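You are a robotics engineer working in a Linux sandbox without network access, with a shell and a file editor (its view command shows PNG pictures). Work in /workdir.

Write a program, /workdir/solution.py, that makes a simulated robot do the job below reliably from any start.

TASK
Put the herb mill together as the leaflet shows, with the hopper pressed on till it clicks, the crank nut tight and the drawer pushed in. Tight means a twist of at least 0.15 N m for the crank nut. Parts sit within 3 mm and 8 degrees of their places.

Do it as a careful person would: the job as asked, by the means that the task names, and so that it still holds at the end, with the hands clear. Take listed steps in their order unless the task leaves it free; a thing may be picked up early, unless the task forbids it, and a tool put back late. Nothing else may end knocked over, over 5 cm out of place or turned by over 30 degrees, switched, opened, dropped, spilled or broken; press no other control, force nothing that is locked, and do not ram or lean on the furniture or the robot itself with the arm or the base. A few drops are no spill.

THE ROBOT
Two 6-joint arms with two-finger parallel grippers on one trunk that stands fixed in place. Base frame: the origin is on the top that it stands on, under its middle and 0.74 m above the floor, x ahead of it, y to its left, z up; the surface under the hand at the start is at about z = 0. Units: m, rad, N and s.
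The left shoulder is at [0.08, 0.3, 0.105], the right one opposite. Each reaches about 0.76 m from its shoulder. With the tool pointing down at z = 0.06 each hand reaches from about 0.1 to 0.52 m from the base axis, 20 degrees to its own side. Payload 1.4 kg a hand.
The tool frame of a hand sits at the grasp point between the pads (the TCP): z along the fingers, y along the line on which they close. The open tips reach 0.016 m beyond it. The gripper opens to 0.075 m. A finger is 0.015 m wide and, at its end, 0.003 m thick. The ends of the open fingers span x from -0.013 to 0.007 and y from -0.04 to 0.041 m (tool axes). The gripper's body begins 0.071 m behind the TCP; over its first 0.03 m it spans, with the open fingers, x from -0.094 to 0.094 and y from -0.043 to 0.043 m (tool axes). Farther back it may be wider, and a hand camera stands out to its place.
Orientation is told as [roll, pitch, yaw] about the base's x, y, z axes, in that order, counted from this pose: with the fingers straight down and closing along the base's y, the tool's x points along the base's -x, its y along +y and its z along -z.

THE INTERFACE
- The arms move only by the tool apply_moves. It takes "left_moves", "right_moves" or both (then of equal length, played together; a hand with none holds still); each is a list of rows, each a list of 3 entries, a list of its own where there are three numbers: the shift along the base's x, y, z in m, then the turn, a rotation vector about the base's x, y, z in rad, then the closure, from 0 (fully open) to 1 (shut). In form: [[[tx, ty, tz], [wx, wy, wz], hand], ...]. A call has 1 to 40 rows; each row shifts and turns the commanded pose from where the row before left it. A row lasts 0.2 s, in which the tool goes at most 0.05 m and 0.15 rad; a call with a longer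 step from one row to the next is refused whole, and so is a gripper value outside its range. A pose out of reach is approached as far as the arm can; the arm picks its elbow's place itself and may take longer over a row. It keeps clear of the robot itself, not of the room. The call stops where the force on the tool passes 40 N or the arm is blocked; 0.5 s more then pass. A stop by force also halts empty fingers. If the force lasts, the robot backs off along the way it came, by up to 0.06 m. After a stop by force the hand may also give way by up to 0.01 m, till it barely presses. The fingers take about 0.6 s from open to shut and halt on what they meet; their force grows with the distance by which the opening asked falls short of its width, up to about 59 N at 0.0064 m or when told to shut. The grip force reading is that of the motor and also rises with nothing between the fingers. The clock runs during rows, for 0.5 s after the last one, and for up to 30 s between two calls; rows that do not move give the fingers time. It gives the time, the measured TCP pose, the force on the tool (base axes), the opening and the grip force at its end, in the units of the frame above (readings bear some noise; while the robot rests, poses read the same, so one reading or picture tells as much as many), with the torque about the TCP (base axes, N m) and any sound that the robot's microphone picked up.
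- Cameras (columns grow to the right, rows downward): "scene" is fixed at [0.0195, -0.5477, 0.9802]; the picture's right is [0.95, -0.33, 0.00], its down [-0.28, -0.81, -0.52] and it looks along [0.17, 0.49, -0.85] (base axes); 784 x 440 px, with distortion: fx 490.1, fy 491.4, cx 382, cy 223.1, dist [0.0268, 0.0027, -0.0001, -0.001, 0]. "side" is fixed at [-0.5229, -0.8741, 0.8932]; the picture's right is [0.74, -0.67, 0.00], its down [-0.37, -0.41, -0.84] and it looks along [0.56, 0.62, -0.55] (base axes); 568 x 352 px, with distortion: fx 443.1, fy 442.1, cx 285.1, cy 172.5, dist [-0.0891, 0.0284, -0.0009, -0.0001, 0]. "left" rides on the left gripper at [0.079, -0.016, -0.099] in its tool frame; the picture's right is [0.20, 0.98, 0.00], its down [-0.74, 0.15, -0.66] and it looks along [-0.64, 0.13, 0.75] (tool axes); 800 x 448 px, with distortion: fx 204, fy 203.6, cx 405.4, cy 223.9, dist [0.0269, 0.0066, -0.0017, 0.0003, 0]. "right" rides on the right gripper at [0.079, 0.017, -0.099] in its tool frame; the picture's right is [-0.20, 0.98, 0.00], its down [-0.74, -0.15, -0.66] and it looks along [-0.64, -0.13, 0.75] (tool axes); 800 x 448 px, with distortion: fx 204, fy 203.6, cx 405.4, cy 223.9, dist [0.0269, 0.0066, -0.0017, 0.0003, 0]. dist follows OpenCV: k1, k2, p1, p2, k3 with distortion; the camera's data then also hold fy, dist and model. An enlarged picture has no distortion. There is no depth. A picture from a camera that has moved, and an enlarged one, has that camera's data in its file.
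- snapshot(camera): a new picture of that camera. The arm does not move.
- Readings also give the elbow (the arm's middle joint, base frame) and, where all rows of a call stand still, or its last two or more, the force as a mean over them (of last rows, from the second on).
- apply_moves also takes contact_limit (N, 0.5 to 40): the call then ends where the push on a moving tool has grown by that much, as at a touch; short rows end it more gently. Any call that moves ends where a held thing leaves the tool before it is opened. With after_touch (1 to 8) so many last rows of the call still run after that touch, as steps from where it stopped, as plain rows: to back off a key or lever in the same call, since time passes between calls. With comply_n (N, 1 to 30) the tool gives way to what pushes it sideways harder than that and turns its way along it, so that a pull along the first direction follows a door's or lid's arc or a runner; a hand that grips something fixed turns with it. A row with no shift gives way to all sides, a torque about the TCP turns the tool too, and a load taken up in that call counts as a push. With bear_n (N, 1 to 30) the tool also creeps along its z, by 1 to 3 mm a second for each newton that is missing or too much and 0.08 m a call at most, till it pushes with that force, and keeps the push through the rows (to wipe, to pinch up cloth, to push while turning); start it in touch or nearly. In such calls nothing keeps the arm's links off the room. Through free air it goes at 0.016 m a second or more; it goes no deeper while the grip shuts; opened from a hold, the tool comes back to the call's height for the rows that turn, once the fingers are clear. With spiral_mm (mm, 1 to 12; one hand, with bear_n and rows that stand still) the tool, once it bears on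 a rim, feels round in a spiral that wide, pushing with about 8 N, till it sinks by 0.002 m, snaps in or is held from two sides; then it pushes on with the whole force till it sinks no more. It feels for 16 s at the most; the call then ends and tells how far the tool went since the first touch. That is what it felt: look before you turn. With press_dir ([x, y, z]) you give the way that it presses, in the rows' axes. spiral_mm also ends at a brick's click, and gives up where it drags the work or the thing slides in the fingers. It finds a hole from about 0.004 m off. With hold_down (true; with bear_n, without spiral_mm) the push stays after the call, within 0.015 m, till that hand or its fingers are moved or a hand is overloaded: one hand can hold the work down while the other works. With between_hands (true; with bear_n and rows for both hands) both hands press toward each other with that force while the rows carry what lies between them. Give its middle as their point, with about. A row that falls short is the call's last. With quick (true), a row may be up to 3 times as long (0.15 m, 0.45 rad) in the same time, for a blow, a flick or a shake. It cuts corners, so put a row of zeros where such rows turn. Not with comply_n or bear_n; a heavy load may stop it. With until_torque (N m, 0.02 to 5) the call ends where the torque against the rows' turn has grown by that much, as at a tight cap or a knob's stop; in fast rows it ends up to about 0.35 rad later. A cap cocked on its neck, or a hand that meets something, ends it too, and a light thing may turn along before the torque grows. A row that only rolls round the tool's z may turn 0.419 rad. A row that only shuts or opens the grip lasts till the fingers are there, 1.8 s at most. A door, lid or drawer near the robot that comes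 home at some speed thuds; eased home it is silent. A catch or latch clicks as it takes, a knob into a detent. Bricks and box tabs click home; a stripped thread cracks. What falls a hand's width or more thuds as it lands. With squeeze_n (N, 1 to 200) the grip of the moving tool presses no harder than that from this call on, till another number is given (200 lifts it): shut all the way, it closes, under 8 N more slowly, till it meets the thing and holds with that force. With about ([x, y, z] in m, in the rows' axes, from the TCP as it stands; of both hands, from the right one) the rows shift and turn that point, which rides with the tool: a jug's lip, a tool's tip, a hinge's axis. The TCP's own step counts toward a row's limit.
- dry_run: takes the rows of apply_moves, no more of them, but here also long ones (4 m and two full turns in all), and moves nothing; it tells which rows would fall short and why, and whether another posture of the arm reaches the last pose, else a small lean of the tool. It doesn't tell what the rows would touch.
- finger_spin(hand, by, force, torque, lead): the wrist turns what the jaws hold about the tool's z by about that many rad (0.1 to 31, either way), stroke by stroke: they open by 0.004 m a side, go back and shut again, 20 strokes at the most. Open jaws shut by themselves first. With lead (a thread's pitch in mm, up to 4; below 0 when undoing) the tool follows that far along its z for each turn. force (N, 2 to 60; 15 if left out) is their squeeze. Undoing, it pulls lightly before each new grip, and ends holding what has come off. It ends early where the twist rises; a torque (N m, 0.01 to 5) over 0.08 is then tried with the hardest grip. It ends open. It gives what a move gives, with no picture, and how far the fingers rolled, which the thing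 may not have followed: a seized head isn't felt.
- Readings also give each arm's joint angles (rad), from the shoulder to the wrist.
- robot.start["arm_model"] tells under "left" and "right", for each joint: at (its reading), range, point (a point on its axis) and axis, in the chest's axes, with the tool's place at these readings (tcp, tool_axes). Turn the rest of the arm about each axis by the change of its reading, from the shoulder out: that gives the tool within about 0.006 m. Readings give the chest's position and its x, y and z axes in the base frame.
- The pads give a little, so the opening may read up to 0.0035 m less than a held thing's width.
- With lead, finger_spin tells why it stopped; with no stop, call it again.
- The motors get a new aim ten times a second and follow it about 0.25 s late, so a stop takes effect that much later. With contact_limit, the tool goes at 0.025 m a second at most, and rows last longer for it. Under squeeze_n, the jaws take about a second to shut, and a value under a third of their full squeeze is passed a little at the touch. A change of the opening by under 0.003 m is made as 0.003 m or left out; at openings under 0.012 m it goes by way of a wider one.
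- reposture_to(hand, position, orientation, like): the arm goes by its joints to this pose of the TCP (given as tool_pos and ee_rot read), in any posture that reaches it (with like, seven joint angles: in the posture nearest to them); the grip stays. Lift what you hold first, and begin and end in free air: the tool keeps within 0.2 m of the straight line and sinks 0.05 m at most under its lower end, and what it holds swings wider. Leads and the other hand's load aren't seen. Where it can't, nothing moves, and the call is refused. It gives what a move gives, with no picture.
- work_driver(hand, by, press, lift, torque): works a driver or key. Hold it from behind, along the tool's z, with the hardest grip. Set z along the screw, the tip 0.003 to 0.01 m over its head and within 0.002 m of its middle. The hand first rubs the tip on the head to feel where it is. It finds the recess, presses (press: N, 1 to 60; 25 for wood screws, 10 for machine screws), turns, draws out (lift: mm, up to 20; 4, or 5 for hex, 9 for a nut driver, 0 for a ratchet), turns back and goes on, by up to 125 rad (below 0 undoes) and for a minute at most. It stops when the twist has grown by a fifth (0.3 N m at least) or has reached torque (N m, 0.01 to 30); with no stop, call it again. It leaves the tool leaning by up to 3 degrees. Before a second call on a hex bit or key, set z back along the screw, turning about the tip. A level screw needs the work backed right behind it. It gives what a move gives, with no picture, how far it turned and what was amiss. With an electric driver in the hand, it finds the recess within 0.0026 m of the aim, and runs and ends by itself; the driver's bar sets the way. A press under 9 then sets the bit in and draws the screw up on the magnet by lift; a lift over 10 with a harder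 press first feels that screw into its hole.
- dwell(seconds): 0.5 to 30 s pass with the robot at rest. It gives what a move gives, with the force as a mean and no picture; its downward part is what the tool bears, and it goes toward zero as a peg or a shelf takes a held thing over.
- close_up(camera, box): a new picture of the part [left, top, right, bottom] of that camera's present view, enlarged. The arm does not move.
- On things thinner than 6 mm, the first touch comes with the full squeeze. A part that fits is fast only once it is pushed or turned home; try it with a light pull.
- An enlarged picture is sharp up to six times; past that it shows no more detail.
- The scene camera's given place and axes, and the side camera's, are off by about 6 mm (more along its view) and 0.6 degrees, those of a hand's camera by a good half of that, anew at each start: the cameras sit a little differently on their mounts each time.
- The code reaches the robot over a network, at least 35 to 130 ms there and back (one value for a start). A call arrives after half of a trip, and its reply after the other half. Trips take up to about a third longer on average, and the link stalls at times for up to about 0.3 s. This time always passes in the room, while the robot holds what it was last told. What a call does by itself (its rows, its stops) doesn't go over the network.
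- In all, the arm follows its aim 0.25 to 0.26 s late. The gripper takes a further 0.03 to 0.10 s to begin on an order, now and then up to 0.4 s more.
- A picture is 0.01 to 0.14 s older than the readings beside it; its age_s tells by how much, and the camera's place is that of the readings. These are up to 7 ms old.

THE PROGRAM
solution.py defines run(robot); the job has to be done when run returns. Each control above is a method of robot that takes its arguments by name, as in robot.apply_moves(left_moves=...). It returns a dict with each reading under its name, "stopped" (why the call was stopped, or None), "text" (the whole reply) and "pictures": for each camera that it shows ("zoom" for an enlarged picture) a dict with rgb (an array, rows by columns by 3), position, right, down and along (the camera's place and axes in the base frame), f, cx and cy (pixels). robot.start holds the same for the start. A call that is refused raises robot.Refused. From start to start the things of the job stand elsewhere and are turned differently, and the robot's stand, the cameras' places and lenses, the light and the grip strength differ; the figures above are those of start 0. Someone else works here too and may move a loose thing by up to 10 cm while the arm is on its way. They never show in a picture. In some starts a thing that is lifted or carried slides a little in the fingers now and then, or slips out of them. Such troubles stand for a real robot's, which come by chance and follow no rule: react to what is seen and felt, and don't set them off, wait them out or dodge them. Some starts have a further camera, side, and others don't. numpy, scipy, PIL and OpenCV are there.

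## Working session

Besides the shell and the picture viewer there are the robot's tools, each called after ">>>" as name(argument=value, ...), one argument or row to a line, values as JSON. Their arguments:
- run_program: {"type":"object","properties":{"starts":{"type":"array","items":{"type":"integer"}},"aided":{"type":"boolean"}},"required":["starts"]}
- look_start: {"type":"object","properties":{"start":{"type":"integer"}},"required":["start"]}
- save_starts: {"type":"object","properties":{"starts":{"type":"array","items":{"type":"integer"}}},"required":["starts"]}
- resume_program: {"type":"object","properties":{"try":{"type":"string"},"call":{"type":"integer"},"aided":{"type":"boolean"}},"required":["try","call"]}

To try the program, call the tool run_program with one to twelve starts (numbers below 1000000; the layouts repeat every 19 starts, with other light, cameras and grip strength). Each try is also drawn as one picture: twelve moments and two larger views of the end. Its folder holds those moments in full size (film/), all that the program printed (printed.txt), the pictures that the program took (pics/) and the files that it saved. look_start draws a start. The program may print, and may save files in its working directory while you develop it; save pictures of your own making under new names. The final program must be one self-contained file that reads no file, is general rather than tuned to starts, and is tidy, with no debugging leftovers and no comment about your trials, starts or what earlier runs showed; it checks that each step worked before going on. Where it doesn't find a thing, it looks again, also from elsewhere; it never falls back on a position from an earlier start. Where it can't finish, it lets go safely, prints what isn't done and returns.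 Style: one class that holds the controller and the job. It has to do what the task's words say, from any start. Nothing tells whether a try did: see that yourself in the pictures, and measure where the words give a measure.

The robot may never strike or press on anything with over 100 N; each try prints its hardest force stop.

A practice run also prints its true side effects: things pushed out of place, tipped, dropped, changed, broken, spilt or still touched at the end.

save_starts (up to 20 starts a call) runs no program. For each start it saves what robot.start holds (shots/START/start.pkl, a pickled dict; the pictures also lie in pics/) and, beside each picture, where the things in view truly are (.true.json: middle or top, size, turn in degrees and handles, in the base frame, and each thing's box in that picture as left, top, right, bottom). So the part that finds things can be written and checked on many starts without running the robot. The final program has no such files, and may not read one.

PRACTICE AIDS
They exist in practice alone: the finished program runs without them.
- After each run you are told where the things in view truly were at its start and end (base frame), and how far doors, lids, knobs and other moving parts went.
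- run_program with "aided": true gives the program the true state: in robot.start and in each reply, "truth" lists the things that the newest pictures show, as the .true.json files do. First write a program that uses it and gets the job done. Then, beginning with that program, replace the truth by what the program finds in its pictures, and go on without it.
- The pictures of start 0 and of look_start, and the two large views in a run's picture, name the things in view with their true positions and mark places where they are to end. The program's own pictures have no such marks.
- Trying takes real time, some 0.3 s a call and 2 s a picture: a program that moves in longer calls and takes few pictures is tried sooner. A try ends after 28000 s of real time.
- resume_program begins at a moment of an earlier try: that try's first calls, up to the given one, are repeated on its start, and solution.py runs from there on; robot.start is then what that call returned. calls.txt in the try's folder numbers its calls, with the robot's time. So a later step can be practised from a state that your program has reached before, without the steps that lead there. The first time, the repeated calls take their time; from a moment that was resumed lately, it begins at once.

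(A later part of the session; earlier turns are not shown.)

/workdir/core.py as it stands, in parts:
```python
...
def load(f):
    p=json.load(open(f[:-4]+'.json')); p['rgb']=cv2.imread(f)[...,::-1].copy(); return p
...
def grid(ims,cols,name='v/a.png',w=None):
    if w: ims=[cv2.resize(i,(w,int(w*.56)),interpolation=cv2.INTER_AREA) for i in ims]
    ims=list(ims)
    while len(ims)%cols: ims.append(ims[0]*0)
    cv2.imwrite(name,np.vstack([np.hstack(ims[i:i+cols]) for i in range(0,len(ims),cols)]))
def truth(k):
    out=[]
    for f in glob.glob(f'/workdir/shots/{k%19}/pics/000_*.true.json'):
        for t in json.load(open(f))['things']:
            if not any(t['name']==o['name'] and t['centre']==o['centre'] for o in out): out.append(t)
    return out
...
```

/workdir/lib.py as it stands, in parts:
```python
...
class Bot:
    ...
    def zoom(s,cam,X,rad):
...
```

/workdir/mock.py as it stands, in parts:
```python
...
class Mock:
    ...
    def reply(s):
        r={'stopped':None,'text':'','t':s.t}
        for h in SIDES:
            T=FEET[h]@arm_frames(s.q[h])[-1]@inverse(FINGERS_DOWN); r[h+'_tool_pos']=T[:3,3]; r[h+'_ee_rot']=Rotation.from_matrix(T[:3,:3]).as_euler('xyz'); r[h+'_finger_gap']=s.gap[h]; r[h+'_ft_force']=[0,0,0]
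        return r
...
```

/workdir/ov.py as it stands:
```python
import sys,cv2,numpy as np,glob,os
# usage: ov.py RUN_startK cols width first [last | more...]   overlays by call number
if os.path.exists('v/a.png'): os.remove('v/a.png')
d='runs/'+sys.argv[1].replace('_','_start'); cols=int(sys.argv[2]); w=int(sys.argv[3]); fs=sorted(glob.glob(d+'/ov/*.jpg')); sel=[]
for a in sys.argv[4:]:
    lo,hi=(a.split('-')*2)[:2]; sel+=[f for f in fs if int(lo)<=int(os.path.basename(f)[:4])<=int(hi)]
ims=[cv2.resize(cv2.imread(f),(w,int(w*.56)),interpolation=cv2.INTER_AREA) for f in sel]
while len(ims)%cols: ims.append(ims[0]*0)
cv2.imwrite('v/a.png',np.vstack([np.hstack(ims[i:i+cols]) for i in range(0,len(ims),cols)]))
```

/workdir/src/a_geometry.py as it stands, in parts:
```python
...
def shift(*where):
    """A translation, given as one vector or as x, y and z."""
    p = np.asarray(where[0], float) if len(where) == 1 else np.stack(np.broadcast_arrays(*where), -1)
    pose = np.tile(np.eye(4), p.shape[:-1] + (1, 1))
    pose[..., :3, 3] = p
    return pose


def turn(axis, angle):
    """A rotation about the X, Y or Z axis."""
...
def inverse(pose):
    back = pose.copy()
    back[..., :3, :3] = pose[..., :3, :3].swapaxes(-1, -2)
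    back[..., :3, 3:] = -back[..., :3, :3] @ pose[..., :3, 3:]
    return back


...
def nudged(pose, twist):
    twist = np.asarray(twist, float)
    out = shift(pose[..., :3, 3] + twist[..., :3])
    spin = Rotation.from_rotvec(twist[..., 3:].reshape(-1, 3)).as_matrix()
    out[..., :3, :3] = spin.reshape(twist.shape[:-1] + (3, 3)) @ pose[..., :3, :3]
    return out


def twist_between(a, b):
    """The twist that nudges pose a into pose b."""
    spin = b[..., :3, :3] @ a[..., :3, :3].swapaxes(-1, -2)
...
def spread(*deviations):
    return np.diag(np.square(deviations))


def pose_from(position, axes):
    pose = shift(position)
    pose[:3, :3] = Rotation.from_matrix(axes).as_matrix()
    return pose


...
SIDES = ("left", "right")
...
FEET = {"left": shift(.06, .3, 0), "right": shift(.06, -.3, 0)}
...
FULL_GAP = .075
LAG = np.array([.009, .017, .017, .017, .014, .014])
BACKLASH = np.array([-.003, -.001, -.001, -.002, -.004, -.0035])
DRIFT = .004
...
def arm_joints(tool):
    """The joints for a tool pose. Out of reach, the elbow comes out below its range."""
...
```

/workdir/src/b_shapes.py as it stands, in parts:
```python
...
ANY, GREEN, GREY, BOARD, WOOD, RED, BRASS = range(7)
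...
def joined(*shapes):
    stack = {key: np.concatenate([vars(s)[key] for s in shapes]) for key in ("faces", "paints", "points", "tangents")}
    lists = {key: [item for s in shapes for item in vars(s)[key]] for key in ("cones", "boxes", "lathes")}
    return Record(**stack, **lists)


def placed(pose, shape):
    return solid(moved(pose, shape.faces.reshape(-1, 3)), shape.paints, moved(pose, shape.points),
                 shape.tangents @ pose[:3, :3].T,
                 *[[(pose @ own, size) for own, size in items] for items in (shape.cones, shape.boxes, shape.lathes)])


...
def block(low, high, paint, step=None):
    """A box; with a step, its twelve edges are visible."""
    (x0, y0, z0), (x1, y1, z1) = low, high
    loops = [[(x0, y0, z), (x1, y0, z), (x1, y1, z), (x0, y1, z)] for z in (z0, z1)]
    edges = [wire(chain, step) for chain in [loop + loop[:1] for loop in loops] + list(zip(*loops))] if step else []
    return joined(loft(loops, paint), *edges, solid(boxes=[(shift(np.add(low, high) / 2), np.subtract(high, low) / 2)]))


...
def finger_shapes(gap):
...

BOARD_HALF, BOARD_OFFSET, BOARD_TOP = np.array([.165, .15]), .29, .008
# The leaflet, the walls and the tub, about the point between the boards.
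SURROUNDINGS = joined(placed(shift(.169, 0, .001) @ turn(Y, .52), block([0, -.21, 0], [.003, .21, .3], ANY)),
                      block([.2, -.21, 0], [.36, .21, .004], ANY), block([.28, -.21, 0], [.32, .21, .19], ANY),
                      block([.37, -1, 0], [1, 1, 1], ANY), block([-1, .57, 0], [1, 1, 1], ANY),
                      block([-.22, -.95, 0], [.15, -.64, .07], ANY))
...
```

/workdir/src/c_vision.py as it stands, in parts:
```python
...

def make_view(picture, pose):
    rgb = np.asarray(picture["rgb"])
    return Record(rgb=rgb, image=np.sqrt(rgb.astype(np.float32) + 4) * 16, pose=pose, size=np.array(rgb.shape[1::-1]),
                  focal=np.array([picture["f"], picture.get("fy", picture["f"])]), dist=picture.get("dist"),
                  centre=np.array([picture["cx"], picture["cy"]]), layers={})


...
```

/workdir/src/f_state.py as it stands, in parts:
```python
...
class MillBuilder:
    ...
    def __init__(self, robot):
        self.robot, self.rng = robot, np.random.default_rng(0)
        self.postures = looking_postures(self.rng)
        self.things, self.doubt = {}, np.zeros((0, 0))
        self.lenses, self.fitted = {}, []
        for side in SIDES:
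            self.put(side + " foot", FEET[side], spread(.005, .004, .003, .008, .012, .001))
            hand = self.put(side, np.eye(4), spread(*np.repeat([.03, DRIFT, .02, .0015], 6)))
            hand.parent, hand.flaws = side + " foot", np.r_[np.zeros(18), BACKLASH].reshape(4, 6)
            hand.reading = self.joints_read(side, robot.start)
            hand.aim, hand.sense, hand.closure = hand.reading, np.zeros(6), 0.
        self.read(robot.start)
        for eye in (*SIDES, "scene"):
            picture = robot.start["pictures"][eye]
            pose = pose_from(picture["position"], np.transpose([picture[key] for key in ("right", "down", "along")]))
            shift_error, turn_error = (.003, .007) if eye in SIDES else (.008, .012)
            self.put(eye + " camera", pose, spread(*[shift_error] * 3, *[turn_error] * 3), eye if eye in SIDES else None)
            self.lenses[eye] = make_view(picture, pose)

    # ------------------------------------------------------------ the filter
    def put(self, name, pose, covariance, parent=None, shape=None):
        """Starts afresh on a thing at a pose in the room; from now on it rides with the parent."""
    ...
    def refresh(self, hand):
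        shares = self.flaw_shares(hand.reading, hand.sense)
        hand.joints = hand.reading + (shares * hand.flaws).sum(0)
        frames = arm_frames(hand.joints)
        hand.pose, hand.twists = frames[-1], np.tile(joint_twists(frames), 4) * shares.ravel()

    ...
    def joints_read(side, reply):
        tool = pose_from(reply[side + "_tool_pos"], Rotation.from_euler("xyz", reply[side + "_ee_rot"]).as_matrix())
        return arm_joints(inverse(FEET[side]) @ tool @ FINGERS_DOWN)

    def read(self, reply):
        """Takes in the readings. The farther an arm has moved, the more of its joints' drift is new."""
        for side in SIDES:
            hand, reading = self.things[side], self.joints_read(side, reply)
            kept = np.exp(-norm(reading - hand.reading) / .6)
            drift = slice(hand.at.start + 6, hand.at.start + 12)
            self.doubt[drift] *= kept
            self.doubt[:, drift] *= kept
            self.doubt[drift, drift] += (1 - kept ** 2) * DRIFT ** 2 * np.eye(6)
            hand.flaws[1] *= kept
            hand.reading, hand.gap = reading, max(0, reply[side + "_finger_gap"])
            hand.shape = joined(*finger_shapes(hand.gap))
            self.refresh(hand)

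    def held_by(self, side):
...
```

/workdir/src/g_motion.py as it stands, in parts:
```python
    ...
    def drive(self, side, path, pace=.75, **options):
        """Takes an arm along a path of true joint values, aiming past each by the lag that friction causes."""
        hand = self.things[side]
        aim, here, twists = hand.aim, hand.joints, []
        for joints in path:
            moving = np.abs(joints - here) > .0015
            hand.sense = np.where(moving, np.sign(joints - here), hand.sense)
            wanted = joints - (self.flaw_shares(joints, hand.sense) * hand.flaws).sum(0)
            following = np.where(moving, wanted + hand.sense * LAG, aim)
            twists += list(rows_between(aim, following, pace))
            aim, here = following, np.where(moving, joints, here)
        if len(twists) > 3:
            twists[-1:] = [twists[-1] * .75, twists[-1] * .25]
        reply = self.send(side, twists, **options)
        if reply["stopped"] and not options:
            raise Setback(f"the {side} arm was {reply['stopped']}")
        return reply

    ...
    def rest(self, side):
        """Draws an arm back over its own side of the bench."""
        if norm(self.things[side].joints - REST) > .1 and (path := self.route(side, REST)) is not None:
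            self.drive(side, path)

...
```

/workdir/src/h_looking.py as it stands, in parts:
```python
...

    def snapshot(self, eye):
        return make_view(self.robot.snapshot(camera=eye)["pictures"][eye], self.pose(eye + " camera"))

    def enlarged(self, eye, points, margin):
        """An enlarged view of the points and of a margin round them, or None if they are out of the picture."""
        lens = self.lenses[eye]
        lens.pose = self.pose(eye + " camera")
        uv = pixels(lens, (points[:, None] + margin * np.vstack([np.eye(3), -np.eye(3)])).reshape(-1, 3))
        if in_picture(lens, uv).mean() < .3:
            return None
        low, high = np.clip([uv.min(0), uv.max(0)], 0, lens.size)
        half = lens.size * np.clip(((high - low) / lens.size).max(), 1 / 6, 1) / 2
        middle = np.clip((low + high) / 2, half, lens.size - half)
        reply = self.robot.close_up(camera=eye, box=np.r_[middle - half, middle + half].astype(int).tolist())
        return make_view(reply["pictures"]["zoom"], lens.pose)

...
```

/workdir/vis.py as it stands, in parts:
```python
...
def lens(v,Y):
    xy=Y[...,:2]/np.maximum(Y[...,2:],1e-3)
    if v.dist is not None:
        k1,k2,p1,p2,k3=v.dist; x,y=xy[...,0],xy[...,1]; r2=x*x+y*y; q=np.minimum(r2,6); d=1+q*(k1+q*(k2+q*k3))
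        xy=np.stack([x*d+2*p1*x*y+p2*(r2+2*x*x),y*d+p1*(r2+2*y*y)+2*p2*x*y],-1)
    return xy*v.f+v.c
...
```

View /workdir/start0/pics/000_scene.png

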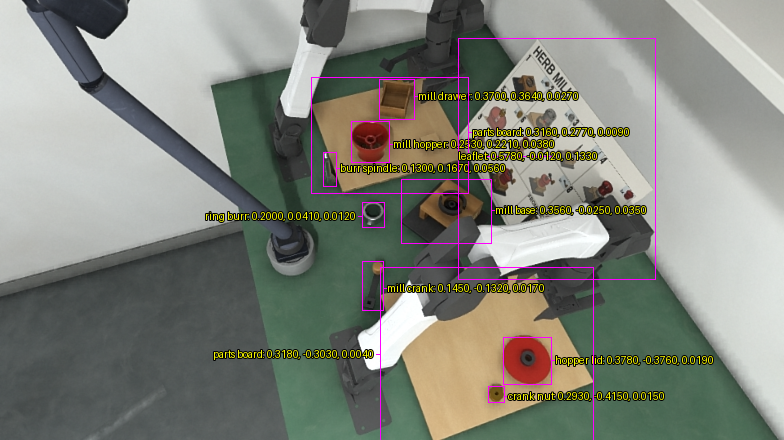

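```bash
cd /workdir; cat t_lay.py; python3 t_lay.py 2>&1 | head -60; python3 - <<'E'
from core import *
for t in truth(0): print({k:v for k,v in t.items() if k not in('box',)})
E
```

```text
from core import *
for k in range(19):
    T=truth(k); st=pickle.load(open(f'shots/{k}/start.pkl','rb'))
    s=' '.join('%s(%.0f,%.0f,%.0f|%.0f%s)'%(t['name'].split()[-1][:3] if t['name']!='ring burr' else 'rin',*(np.array(t['centre'])*1000),t.get('yaw',999),'/%d'%t['tilt'] if t.get('tilt') else '') for t in sorted(T,key=lambda t:t['name'].split()[-1]) if t['name'] not in('leaflet',))
    print(k,s,'L',np.round(st['left_tool_pos'],2),'R',np.round(st['right_tool_pos'],2))
0 bas(356,-25,35|-60) boa(316,277,9|-90) boa(318,-303,4|-90) rin(200,41,12|-126) bus(327,-212,18|-63) cra(145,-132,17|58) dra(370,364,27|150) hop(253,221,38|-71) lid(378,-376,19|75) nut(293,-415,15|-161) spi(130,167,56|5) L [0.4  0.29 0.11] R [ 0.4  -0.29  0.12]
1 bas(361,-128,35|-107) boa(335,175,9|-91) boa(325,-405,4|-91) rin(187,-72,12|-111) bus(631,-447,10|-152) cra(162,-450,25|-38) dra(225,197,27|-87) hop(421,204,38|13) lid(423,-573,16|68/8) nut(436,-288,15|-97) spi(379,343,56|61) L [0.4  0.29 0.11] R [ 0.4  -0.29  0.12]
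2 bas(346,87,35|36) boa(350,372,9|-91) boa(344,-208,4|-91) rin(457,361,20|-65) bus(401,-380,12|175/90) cra(225,-311,25|-104) dra(178,382,26|-1/10) hop(441,484,38|123) lid(397,-98,19|-113) nut(473,-237,15|134) spi(359,298,64|156) tow(279,-704,28|999) tub(296,-685,30|-90) L [0.4  0.29 0.11] R [ 0.4  -0.29  0.12]
3 bas(388,204,35|2) boa(314,494,9|-87) boa(345,-86,4|-87) rin(184,342,20|-145) bus(356,54,18|158) cra(387,-77,25|-8) dra(482,488,27|101/11) hop(451,609,38|73) lid(187,57,16|-12/7) nut(494,-122,15|-37) spi(360,403,64|-171) tow(279,-604,28|999) tub(296,-585,30|-90) L [0.19 0.63 0.11] R [ 0.4  -0.29  0.12]
4 bas(375,-5,35|-22) boa(346,258,9|-90) boa(346,-322,4|-90) rin(377,412,19|95/15) bus(324,-258,18|132) cra(204,-287,25|62) dra(249,260,27|57) hop(452,265,38|158) lid(423,-190,19|-78) nut(401,-277,15|68) spi(220,63,56|160) L [0.4  0.29 0.11] R [ 0.4  -0.29  0.12]
5 bas(307,4,35|94) boa(375,285,9|-94) boa(332,-293,4|-94) rin(503,291,20|-15) bus(535,-290,10|85/180) cra(215,-291,25|-25) dra(303,323,27|-157) hop(562,380,36|91/10) lid(359,-237,19|11) nut(194,-190,15|-97) spi(376,155,64|-49) L [0.4  0.29 0.12] R [ 0.4  -0.29  0.12]
6 bas(342,-13,35|-114) boa(361,-305,4|-87) boa(336,275,9|-88) rin(354,164,20|64) bus(286,-300,18|-165) cra(407,-386,25|-85) dra(202,226,27|-20) hop(511,383,36|-164/10) lid(420,-194,19|41) nut(479,-384,15|-102) spi(417,419,64|78) L [0.4  0.29 0.11] R [ 0.4  -0.29  0.12]
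7 bas(341,-26,35|52) boa(358,262,9|-93) boa(327,-318,4|-93) rin(425,230,20|111) bus(173,-336,18|60) cra(298,-460,27|-79/12) dra(253,372,27|162) hop(448,349,38|-173) lid(497,-423,17|-31/9) nut(369,-234,15|34) spi(208,227,64|-129) tow(279,-804,28|999) tub(296,-785,30|-90) L [0.4  0.29 0.11] R [ 0.25 -0.48  0.12]
8 bas(319,85,35|127) boa(346,358,9|-90) boa(346,-222,4|-90) rin(200,302,20|7) bus(209,-306,18|-117) cra(256,-365,25|24) dra(202,458,27|-44) hop(418,411,38|178) lid(248,-134,19|-179) nut(364,-304,15|162) spi(469,-35,56|99) tow(279,-704,28|999) tub(296,-685,30|-90) L [0.4  0.29 0.11] R [ 0.4  -0.29  0.12]
9 bas(362,161,35|159) boa(377,460,9|-92) boa(356,-119,4|-92) rin(386,352,20|-49) bus(206,114,10|-115) cra(202,-184,25|169) dra(211,385,27|-19) hop(290,565,38|151) lid(475,-232,19|-14) nut(193,-77,15|53) spi(221,257,56|-163) tow(279,-604,28|999) tub(296,-585,30|-90) L [0.4  0.29 0.11] R [ 0.4  -0.29  0.12]
10 bas(310,-113,35|-165) boa(376,162,9|-91) boa(364,-418,4|-91) rin(345,63,20|-71) bus(400,-526,18|-90) cra(239,-392,25|12) dra(244,265,27|-54) hop(525,264,38|-168) lid(433,-289,19|138) nut(325,-278,15|-38) spi(616,122,10|127/97) L [0.4  0.29 0.11] R [ 0.4  -0.29  0.12]
11 bas(386,41,35|-91) boa(355,321,9|-89) boa(364,-260,4|-89) rin(213,197,20|139) bus(414,-167,18|-22) cra(496,-392,25|-28) dra(258,372,27|81) hop(381,198,38|48) lid(206,-222,19|-84) nut(486,-259,15|34) spi(232,-19,56|-165) tow(279,-704,28|999) tub(296,-685,30|-90) L [0.4  0.29 0.11] R [ 0.4  -0.29  0.12]
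12 bas(340,43,35|-18) boa(346,-238,4|-92) boa(371,342,9|-92) rin(358,212,20|-16) bus(353,-55,10|127/180) cra(200,-187,25|109) dra(507,490,27|67/9) hop(505,361,38|-171) lid(428,-210,19|137) nut(219,-277,15|-83) spi(251,429,64|47) tow(279,-704,28|999) tub(296,-685,30|-90) L [0.21 0.51 0.11] R [ 0.4  -0.29  0.12]
13 bas(373,257,35|-88) boa(320,574,9|-91) boa(314,-6,4|-91) rin(263,638,20|75) bus(169,117,18|51) cra(414,-43,25|-138) dra(162,652,27|-164) hop(461,594,38|174) lid(366,65,19|9) nut(193,-83,15|-14) spi(259,378,56|-27) tow(279,-504,28|999) tub(296,-485,30|-90) L [0.4  0.29 0.11] R [ 0.4  -0.29  0.12]
14 bas(355,85,35|61) boa(346,358,9|-90) boa(346,-222,4|-90) rin(386,301,20|145) bus(393,-289,18|-111) cra(182,-271,25|-52) dra(196,175,23|5/7) hop(398,399,38|-174) lid(385,-379,17|6/10) nut(298,-54,7|-107) spi(588,330,10|-52/97) tow(279,-704,28|999) tub(296,-685,30|-90) L [0.4  0.29 0.11] R [ 0.4  -0.29  0.12]
15 bas(328,51,35|146) boa(346,358,9|-90) boa(346,-222,4|-90) rin(203,197,18|82/12) bus(191,-102,18|22) cra(317,-275,25|-84) dra(186,414,27|120) hop(362,435,38|-96) lid(352,-135,19|-87) nut(370,-289,15|58) spi(408,228,64|95) tow(279,-704,28|999) tub(296,-685,30|-90) L [0.4  0.29 0.11] R [ 0.4  -0.29  0.12]
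16 bas(382,106,35|74) boa(347,-210,4|-89) boa(341,370,9|-89) rin(231,238,20|67) bus(444,-216,18|-111) cra(396,-341,25|144) dra(184,401,27|-86) hop(410,488,38|-31) lid(216,-296,19|109) nut(469,-261,15|-63) spi(455,340,64|-174) tow(279,-704,28|999) tub(296,-685,30|-90) L [0.23 0.5  0.11] R [ 0.4  -0.29  0.12]
17 bas(398,90,35|77) boa(374,373,9|-92) boa(359,-207,4|-91) rin(239,49,12|24) bus(491,-229,18|43) cra(398,-364,24|-33/14) dra(323,287,27|75) hop(495,464,38|-170) lid(203,-193,19|-176) nut(297,-97,15|65) spi(167,134,56|29) tow(279,-704,28|999) tub(296,-685,30|-90) L [0.4  0.29 0.11] R [ 0.4  -0.29  0.12]
18 bas(371,96,35|103) boa(330,363,9|-89) boa(344,-217,4|-89) rin(308,259,20|102) bus(202,-289,18|-115) cra(413,-372,25|84) dra(210,392,27|-39) hop(439,485,38|-22) lid(190,-80,16|12/8) nut(251,-264,15|-79) spi(313,-30,56|-159) tow(279,-704,28|999) tub(296,-685,30|-90) L [0.4  0.29 0.11] R [ 0.4  -0.29  0.12]
{'name': 'mill base', 'centre': [0.356, -0.025, 0.035], 'size': [0.15, 0.15, 0.07], 'yaw': -60.0, 'tilt': 0, 'foot_top_z': [0.0, 0.07]}
{'name': 'ring burr', 'centre': [0.2, 0.041, 0.012], 'size': [0.06, 0.047, 0.024], 'yaw': -126.0, 'tilt': 0, 'foot_top_z': [0.0, 0.024]}
{'name': 'burr spindle', 'centre': [0.13, 0.167, 0.056], 'size': [0.031, 0.031, 0.113], 'yaw': 5.0, 'tilt': 0, 'foot_top_z': [0.0, 0.113]}
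{'name': 'bearing bush', 'centre': [0.327, -0.212, 0.018], 'size': [0.023, 0.023, 0.019], 'yaw': -63.0, 'tilt': 0, 'foot_top_z': [0.008, 0.027]}
{'name': 'hopper lid', 'centre': [0.378, -0.376, 0.019], 'size': [0.09, 0.09, 0.021], 'yaw': 75.0, 'tilt': 0, 'foot_top_z': [0.008, 0.029]}
{'name': 'mill crank', 'centre': [0.145, -0.132, 0.017], 'size': [0.098, 0.023, 0.034], 'yaw': 58.0, 'tilt': 0, 'foot_top_z': [0.0, 0.034]}
{'name': 'mill drawer', 'centre': [0.37, 0.364, 0.027], 'size': [0.084, 0.113, 0.038], 'yaw': 150.0, 'tilt': 0, 'foot_top_z': [0.008, 0.046]}
{'name': 'mill hopper', 'centre': [0.253, 0.221, 0.038], 'size': [0.09, 0.09, 0.06], 'yaw': -71.0, 'tilt': 0, 'foot_top_z': [0.008, 0.068]}
{'name': 'crank nut', 'centre': [0.293, -0.415, 0.015], 'size': [0.026, 0.026, 0.014], 'yaw': -161.0, 'tilt': 0, 'foot_top_z': [0.008, 0.022]}
{'name': 'parts board', 'centre': [0.316, 0.277, 0.009], 'size': [0.3, 0.33, 0.018], 'yaw': -90.0, 'tilt': 0, 'foot_top_z': [0.0, 0.018]}
{'name': 'parts board', 'centre': [0.318, -0.303, 0.004], 'size': [0.3, 0.33, 0.008], 'yaw': -90.0, 'tilt': 0, 'foot_top_z': [0.0, 0.008]}
{'name': 'leaflet', 'centre': [0.578, -0.012, 0.133], 'size': [0.42, 0.193, 0.265], 'yaw': -90.0, 'tilt': 0, 'foot_top_z': [0.0, 0.265]}
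```

```bash
cd /workdir; python3 ov.py 011_32 3 520 0-999; ls v pics | head -50; ls runs/002_start3/pics | head -40
```

```text
pics:

v:
a.png
a1.png
a2.png
all.py
b.png
bush.png
c.png
crank.png
drawer.png
hopper.png
lid.png
nut.png
ring.png
sc0.png
sc1.png
sc2.png
sc3.png
spindle.png
000_left.json
000_left.png
000_right.json
000_right.png
000_scene.json
000_scene.png
000_side.json
000_side.png
001_zoom.json
001_zoom.png
002_zoom.json
002_zoom.png
003_zoom.json
003_zoom.png
004_zoom.json
004_zoom.png
005_zoom.json
005_zoom.png
006_zoom.json
006_zoom.png
007_zoom.json
007_zoom.png
008_zoom.json
008_zoom.png
009_zoom.json
009_zoom.png
```

View /workdir/v/a.png

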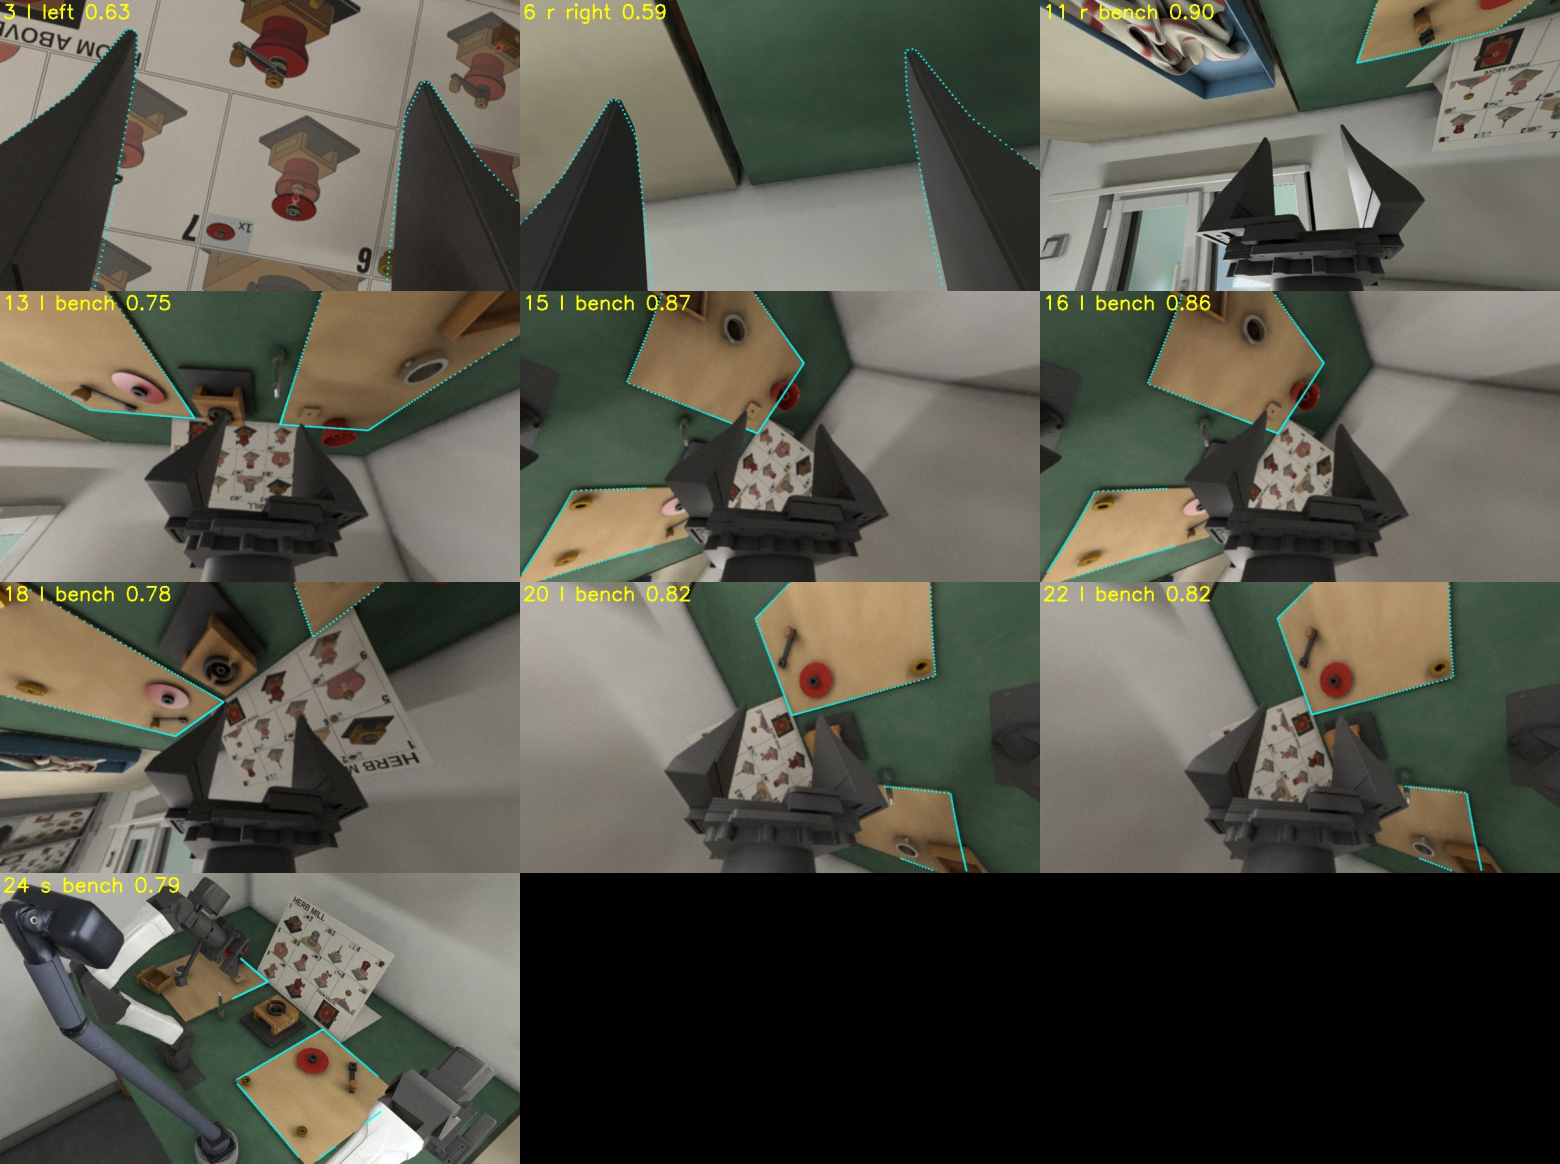

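```bash
cd /workdir; python3 - <<'E'
from core import *
fs=sorted(glob.glob('runs/002_start3/pics/*zoom.png'))
grid([cv2.imread(f) for f in fs],3,w=600)
E
```

```text
(no output)
```

View /workdir/v/a.png

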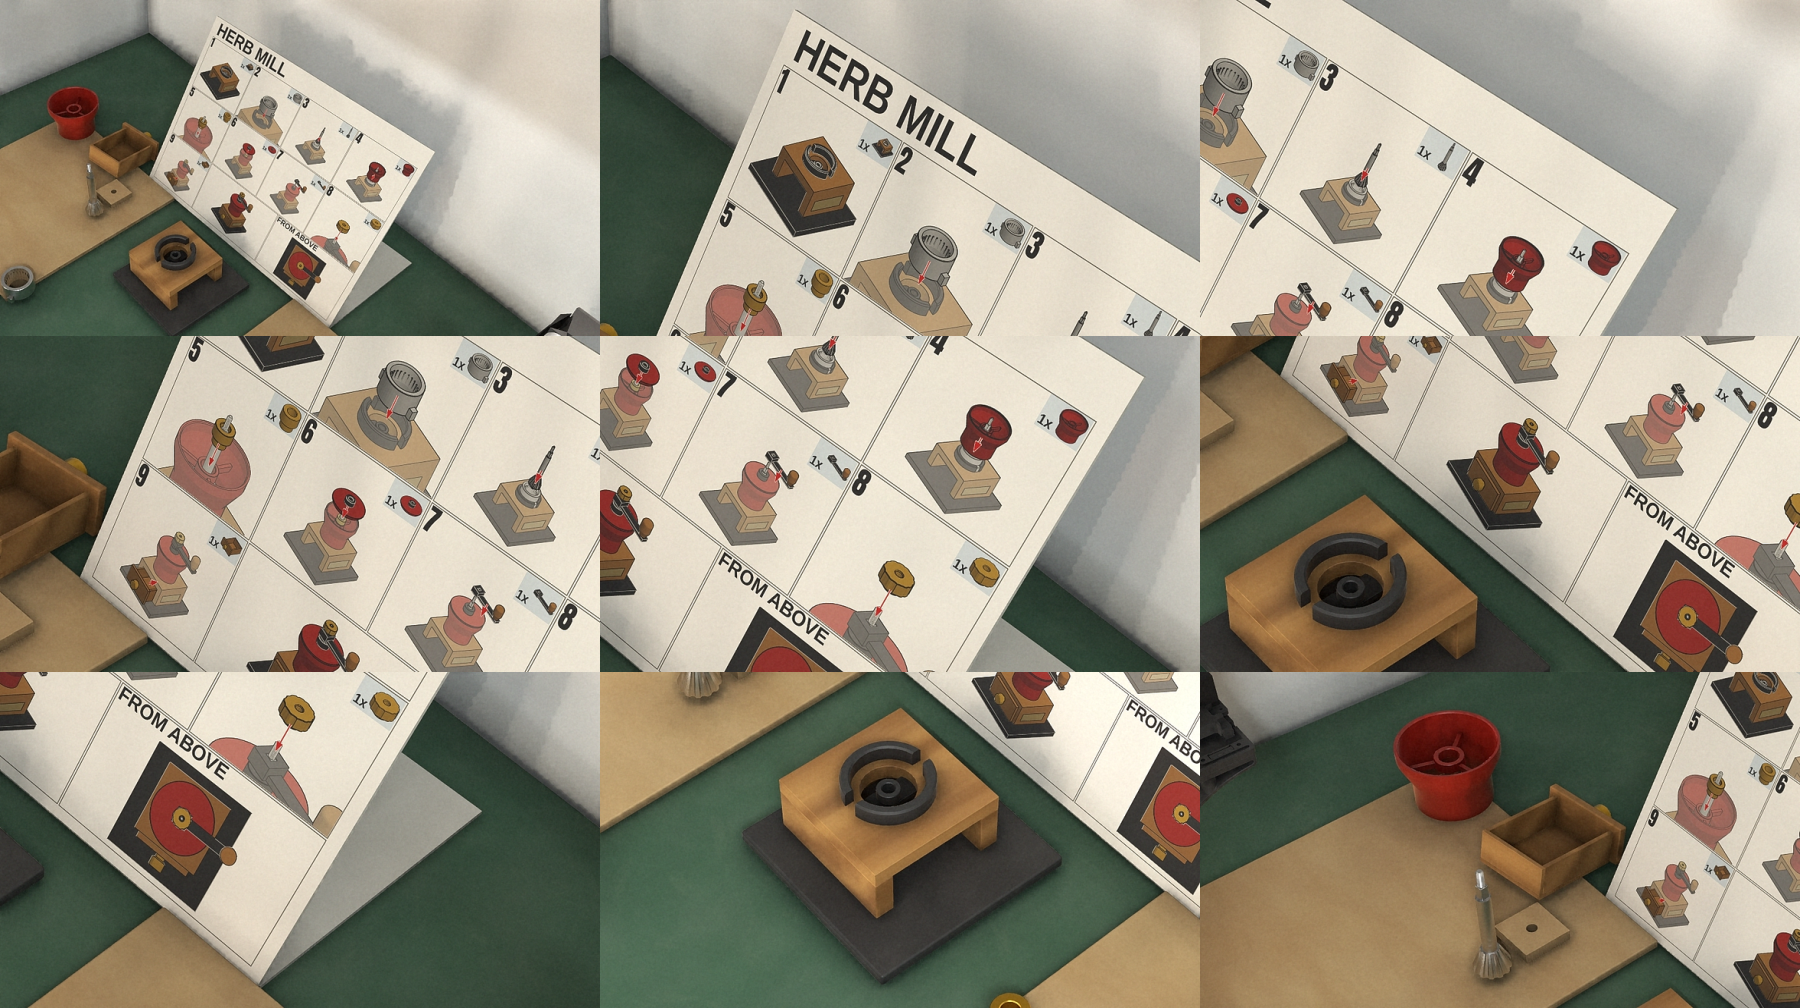

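```bash
cd /workdir; python3 - <<'E'
from core import *
ims=[cv2.imread(f'v/{n}.png') for n in ('hopper','lid','nut','crank','spindle','bush')]
print([i.shape for i in ims])
ims=[cv2.resize(i,(900,int(900*i.shape[0]/i.shape[1])),interpolation=cv2.INTER_AREA)[:506] for i in ims]
ims=[np.vstack([i,np.zeros((506-len(i),900,3),np.uint8)]) for i in ims]
grid(ims,2)
E
grep -c . runs/011_start32/calls.txt; python3 -c "
import json;print(json.load(open('/workdir/runs/011_start32/pics/'+sorted(__import__('os').listdir('/workdir/runs/011_start32/pics'))[8])))"
```

```text
[(716, 1280, 3), (716, 1280, 3), (716, 1280, 3), (582, 1560, 3), (716, 1280, 3), (582, 1560, 3)]
24
{'position': [0.3, 0.2775, 0.273], 'right': [-0.2029, 0.9771, -0.0644], 'down': [0.5851, 0.1737, 0.7922], 'along': [0.7852, 0.1231, -0.6069], 'f': 794.5, 'cx': 428.4, 'cy': 201.9, 'age_s': 0.024}
```

View /workdir/v/a.png

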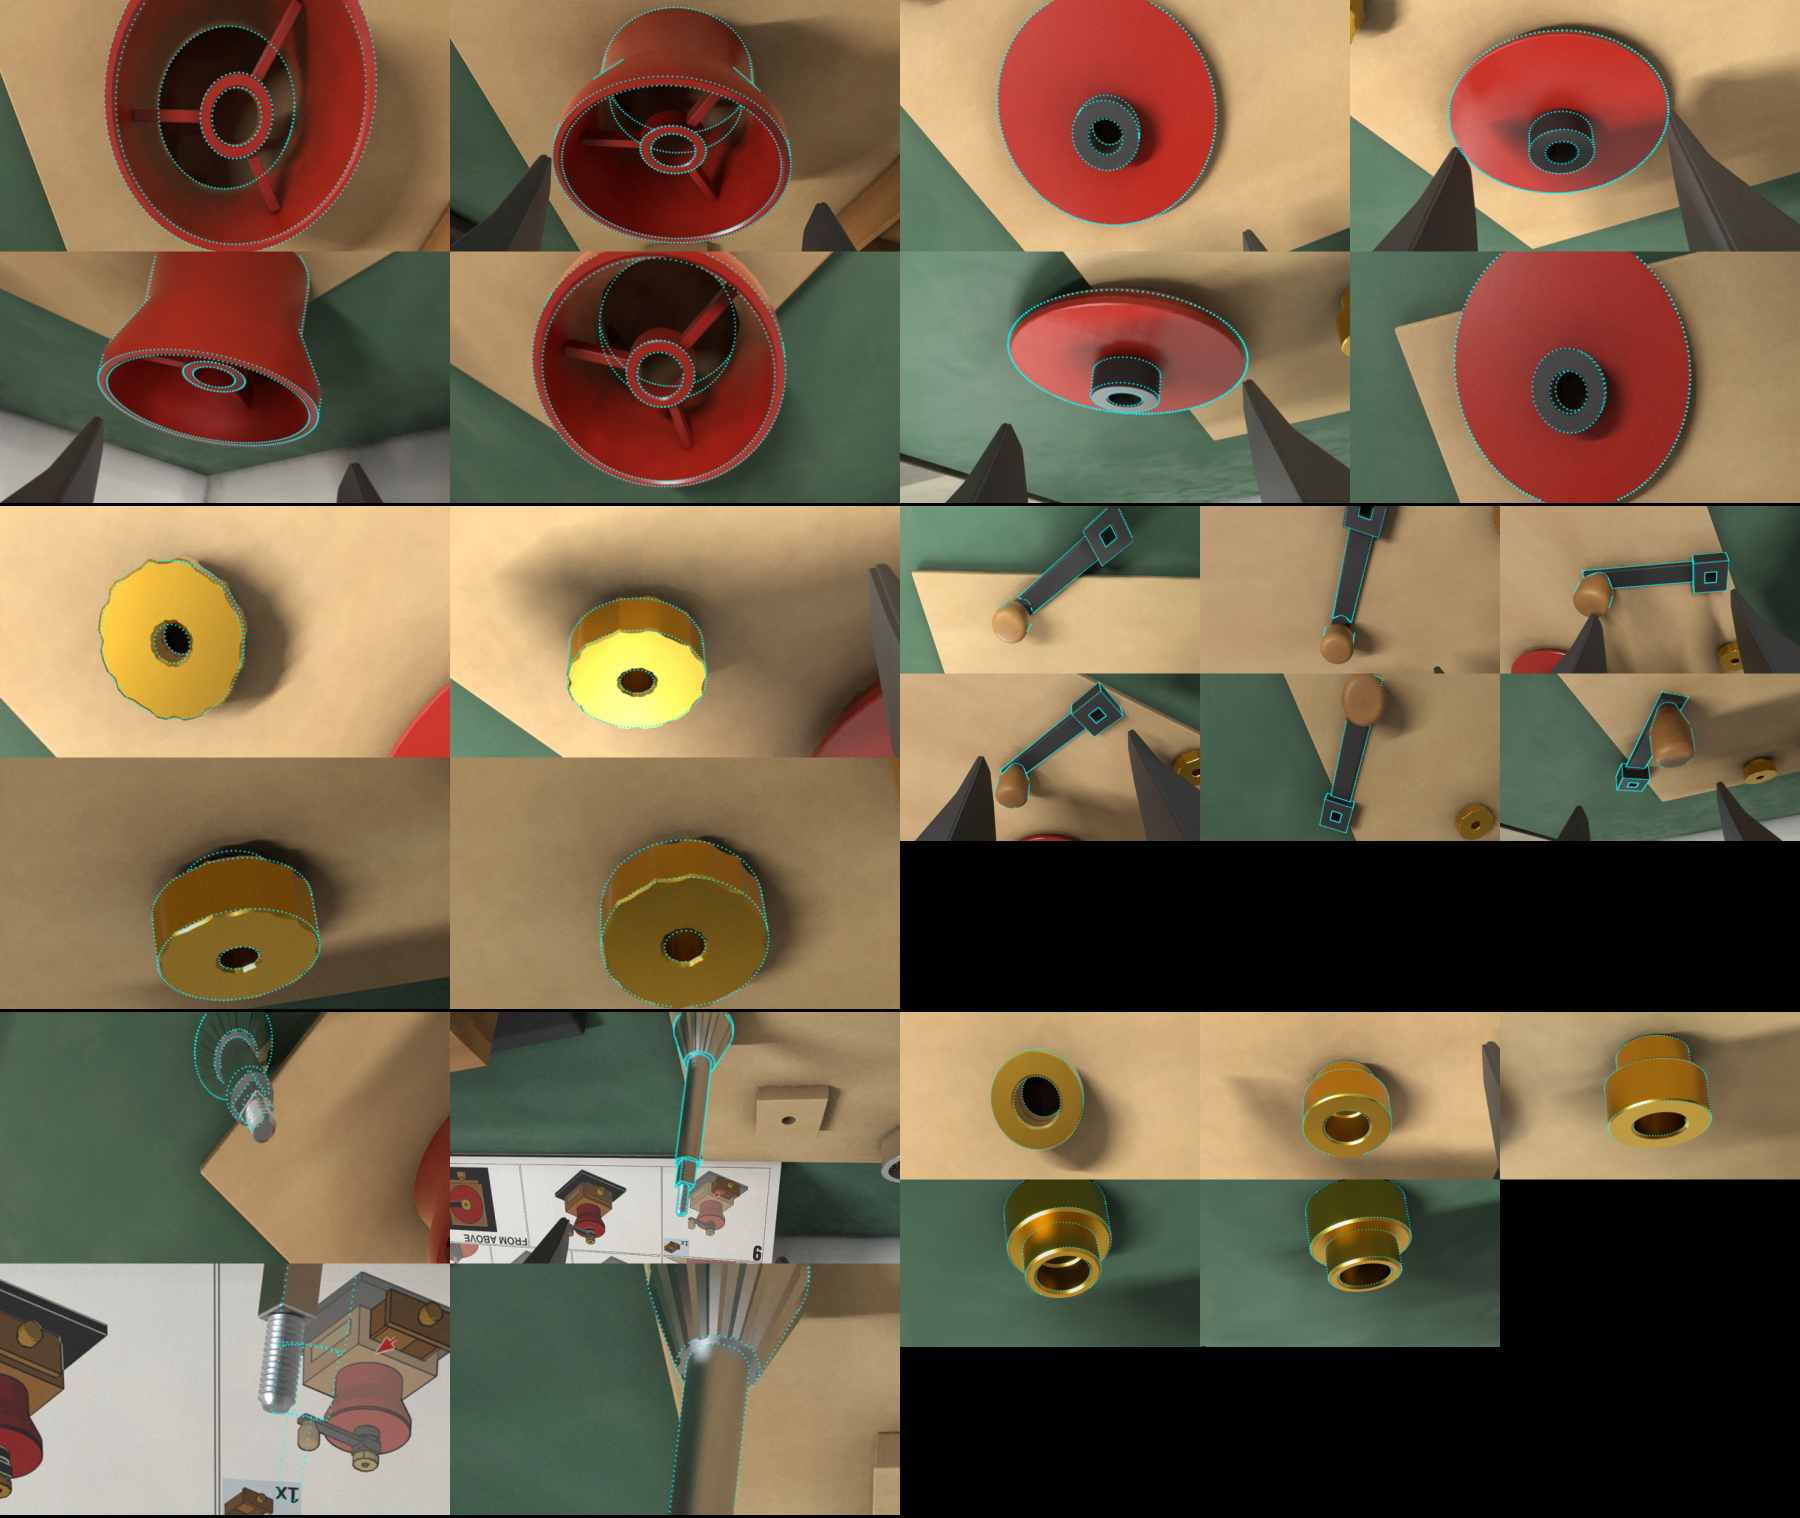

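```bash
cd /workdir; python3 - <<'E'
import re
def sub(f,a,b,n=1):
    s=open(f).read(); assert a in s,(f,a); open(f,'w').write(s.replace(a,b,n))
sub('src/a_geometry.py','LAG = np.array([.009, .017, .017, .017, .014, .014])','LAG = np.array([.007, .012, .017, .016, .014, .013])')
sub('src/a_geometry.py','    return out\n\n\n\ndef rows_between','    return out\n\n\ndef rows_between')
sub('src/b_shapes.py','''BOARD_HALF, BOARD_OFFSET, BOARD_TOP = np.array([.165, .15]), .29, .008
# The leaflet, the walls and the tub, about the point between the boards.
SURROUNDINGS = joined(placed(shift(.169, 0, .001) @ turn(Y, .52), block([0, -.21, 0], [.003, .21, .3], ANY)),
''','''BOARD_HALF, BOARD_OFFSET, BOARD_TOP = np.array([.165, .15]), .29, .008
# The left board's holder, the leaflet, the walls and the tub, about the point between the boards.
SURROUNDINGS = joined(block([.068, .188, 0], [.112, .232, .018], ANY),
                      placed(shift(.169, 0, .001) @ turn(Y, .52), block([0, -.21, 0], [.003, .21, .3], ANY)),
''')
sub('src/f_state.py','''    def read(self, reply):
        """Takes in the readings. The farther an arm has moved, the more of its joints' drift is new."""
        for side in SIDES:
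            hand, reading = self.things[side], self.joints_read(side, reply)
            kept = np.exp(-norm(reading - hand.reading) / .6)
            drift = slice(hand.at.start + 6, hand.at.start + 12)
            self.doubt[drift] *= kept
            self.doubt[:, drift] *= kept
            self.doubt[drift, drift] += (1 - kept ** 2) * DRIFT ** 2 * np.eye(6)
            hand.flaws[1] *= kept
            hand.reading, hand.gap = reading, max(0, reply[side + "_finger_gap"])
            hand.shape = joined(*finger_shapes(hand.gap))
            self.refresh(hand)
''','''    def follow(self, side, reading):
        """Takes in an arm's joints. The farther it has moved, the more of their drift is new."""
        hand = self.things[side]
        kept = np.exp(-norm(reading - hand.reading) / .6)
        drift = slice(hand.at.start + 6, hand.at.start + 12)
        self.doubt[drift] *= kept
        self.doubt[:, drift] *= kept
        self.doubt[drift, drift] += (1 - kept ** 2) * DRIFT ** 2 * np.eye(6)
        hand.flaws[1] *= kept
        hand.reading = reading
        self.refresh(hand)

    def read(self, reply):
        for side in SIDES:
            hand = self.things[side]
            hand.gap = max(0, reply[side + "_finger_gap"])
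            hand.shape = joined(*finger_shapes(hand.gap))
            self.follow(side, self.joints_read(side, reply))
''')
sub('src/f_state.py','''            picture = robot.start["pictures"][eye]
            pose = pose_from(picture["position"], np.transpose([picture[key] for key in ("right", "down", "along")]))
            shift_error, turn_error = (.003, .007) if eye in SIDES else (.008, .012)
            self.put(eye + " camera", pose, spread(*[shift_error] * 3, *[turn_error] * 3), eye if eye in SIDES else None)
            self.lenses[eye] = make_view(picture, pose)
''','''            lens = self.lenses[eye] = make_view(robot.start["pictures"][eye])
            shift_error, turn_error, parent = (.003, .007, eye) if eye in SIDES else (.008, .012, None)
            lens.mount = self.put(eye + " camera", lens.pose, spread(*[shift_error] * 3, *[turn_error] * 3), parent).pose
''')
sub('src/c_vision.py','''def make_view(picture, pose):
    rgb = np.asarray(picture["rgb"])
''','''def make_view(picture):
    rgb = np.asarray(picture["rgb"])
    pose = pose_from(picture["position"], np.transpose([picture[key] for key in ("right", "down", "along")]))
''')
sub('src/h_looking.py','''    def snapshot(self, eye):
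        return make_view(self.robot.snapshot(camera=eye)["pictures"][eye], self.pose(eye + " camera"))
''','''    def developed(self, eye, picture):
        """A new picture as a view. It also tells where the camera's arm has come to rest."""
        view = make_view(picture)
        if eye in SIDES:
            self.follow(eye, arm_joints(inverse(FEET[eye]) @ view.pose @ inverse(self.lenses[eye].mount)))
        view.eye, view.pose = eye, self.pose(eye + " camera")
        return view

    def snapshot(self, eye):
        return self.developed(eye, self.robot.snapshot(camera=eye)["pictures"][eye])
''')
sub('src/h_looking.py','return make_view(reply["pictures"]["zoom"], lens.pose)','return self.developed(eye, reply["pictures"]["zoom"])')
sub('src/g_motion.py','''        if len(twists) > 3:
            twists[-1:] = [twists[-1] * .75, twists[-1] * .25]
''','''        if len(twists) > 3:
            twists[-1:] = np.outer([.6, .3, .1, 0], twists[-1])
''')
E
grep -n "make_view" -r *.py src | grep -v solution.py
```

```text
t_fingers.py:6:    M=inverse(tool(r,h))@camT(p); v=make_view(p,M); c=lever(-M[:3,3])
t_match.py:15:        p=load(runpics(run)[i-1]); v=make_view(p,camT(p)); t=[t for t in truth(k) if t['name']==name][0]
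src/f_state.py:24:            lens = self.lenses[eye] = make_view(robot.start["pictures"][eye])
src/c_vision.py:4:def make_view(picture):
src/h_looking.py:26:        view = make_view(picture)
```

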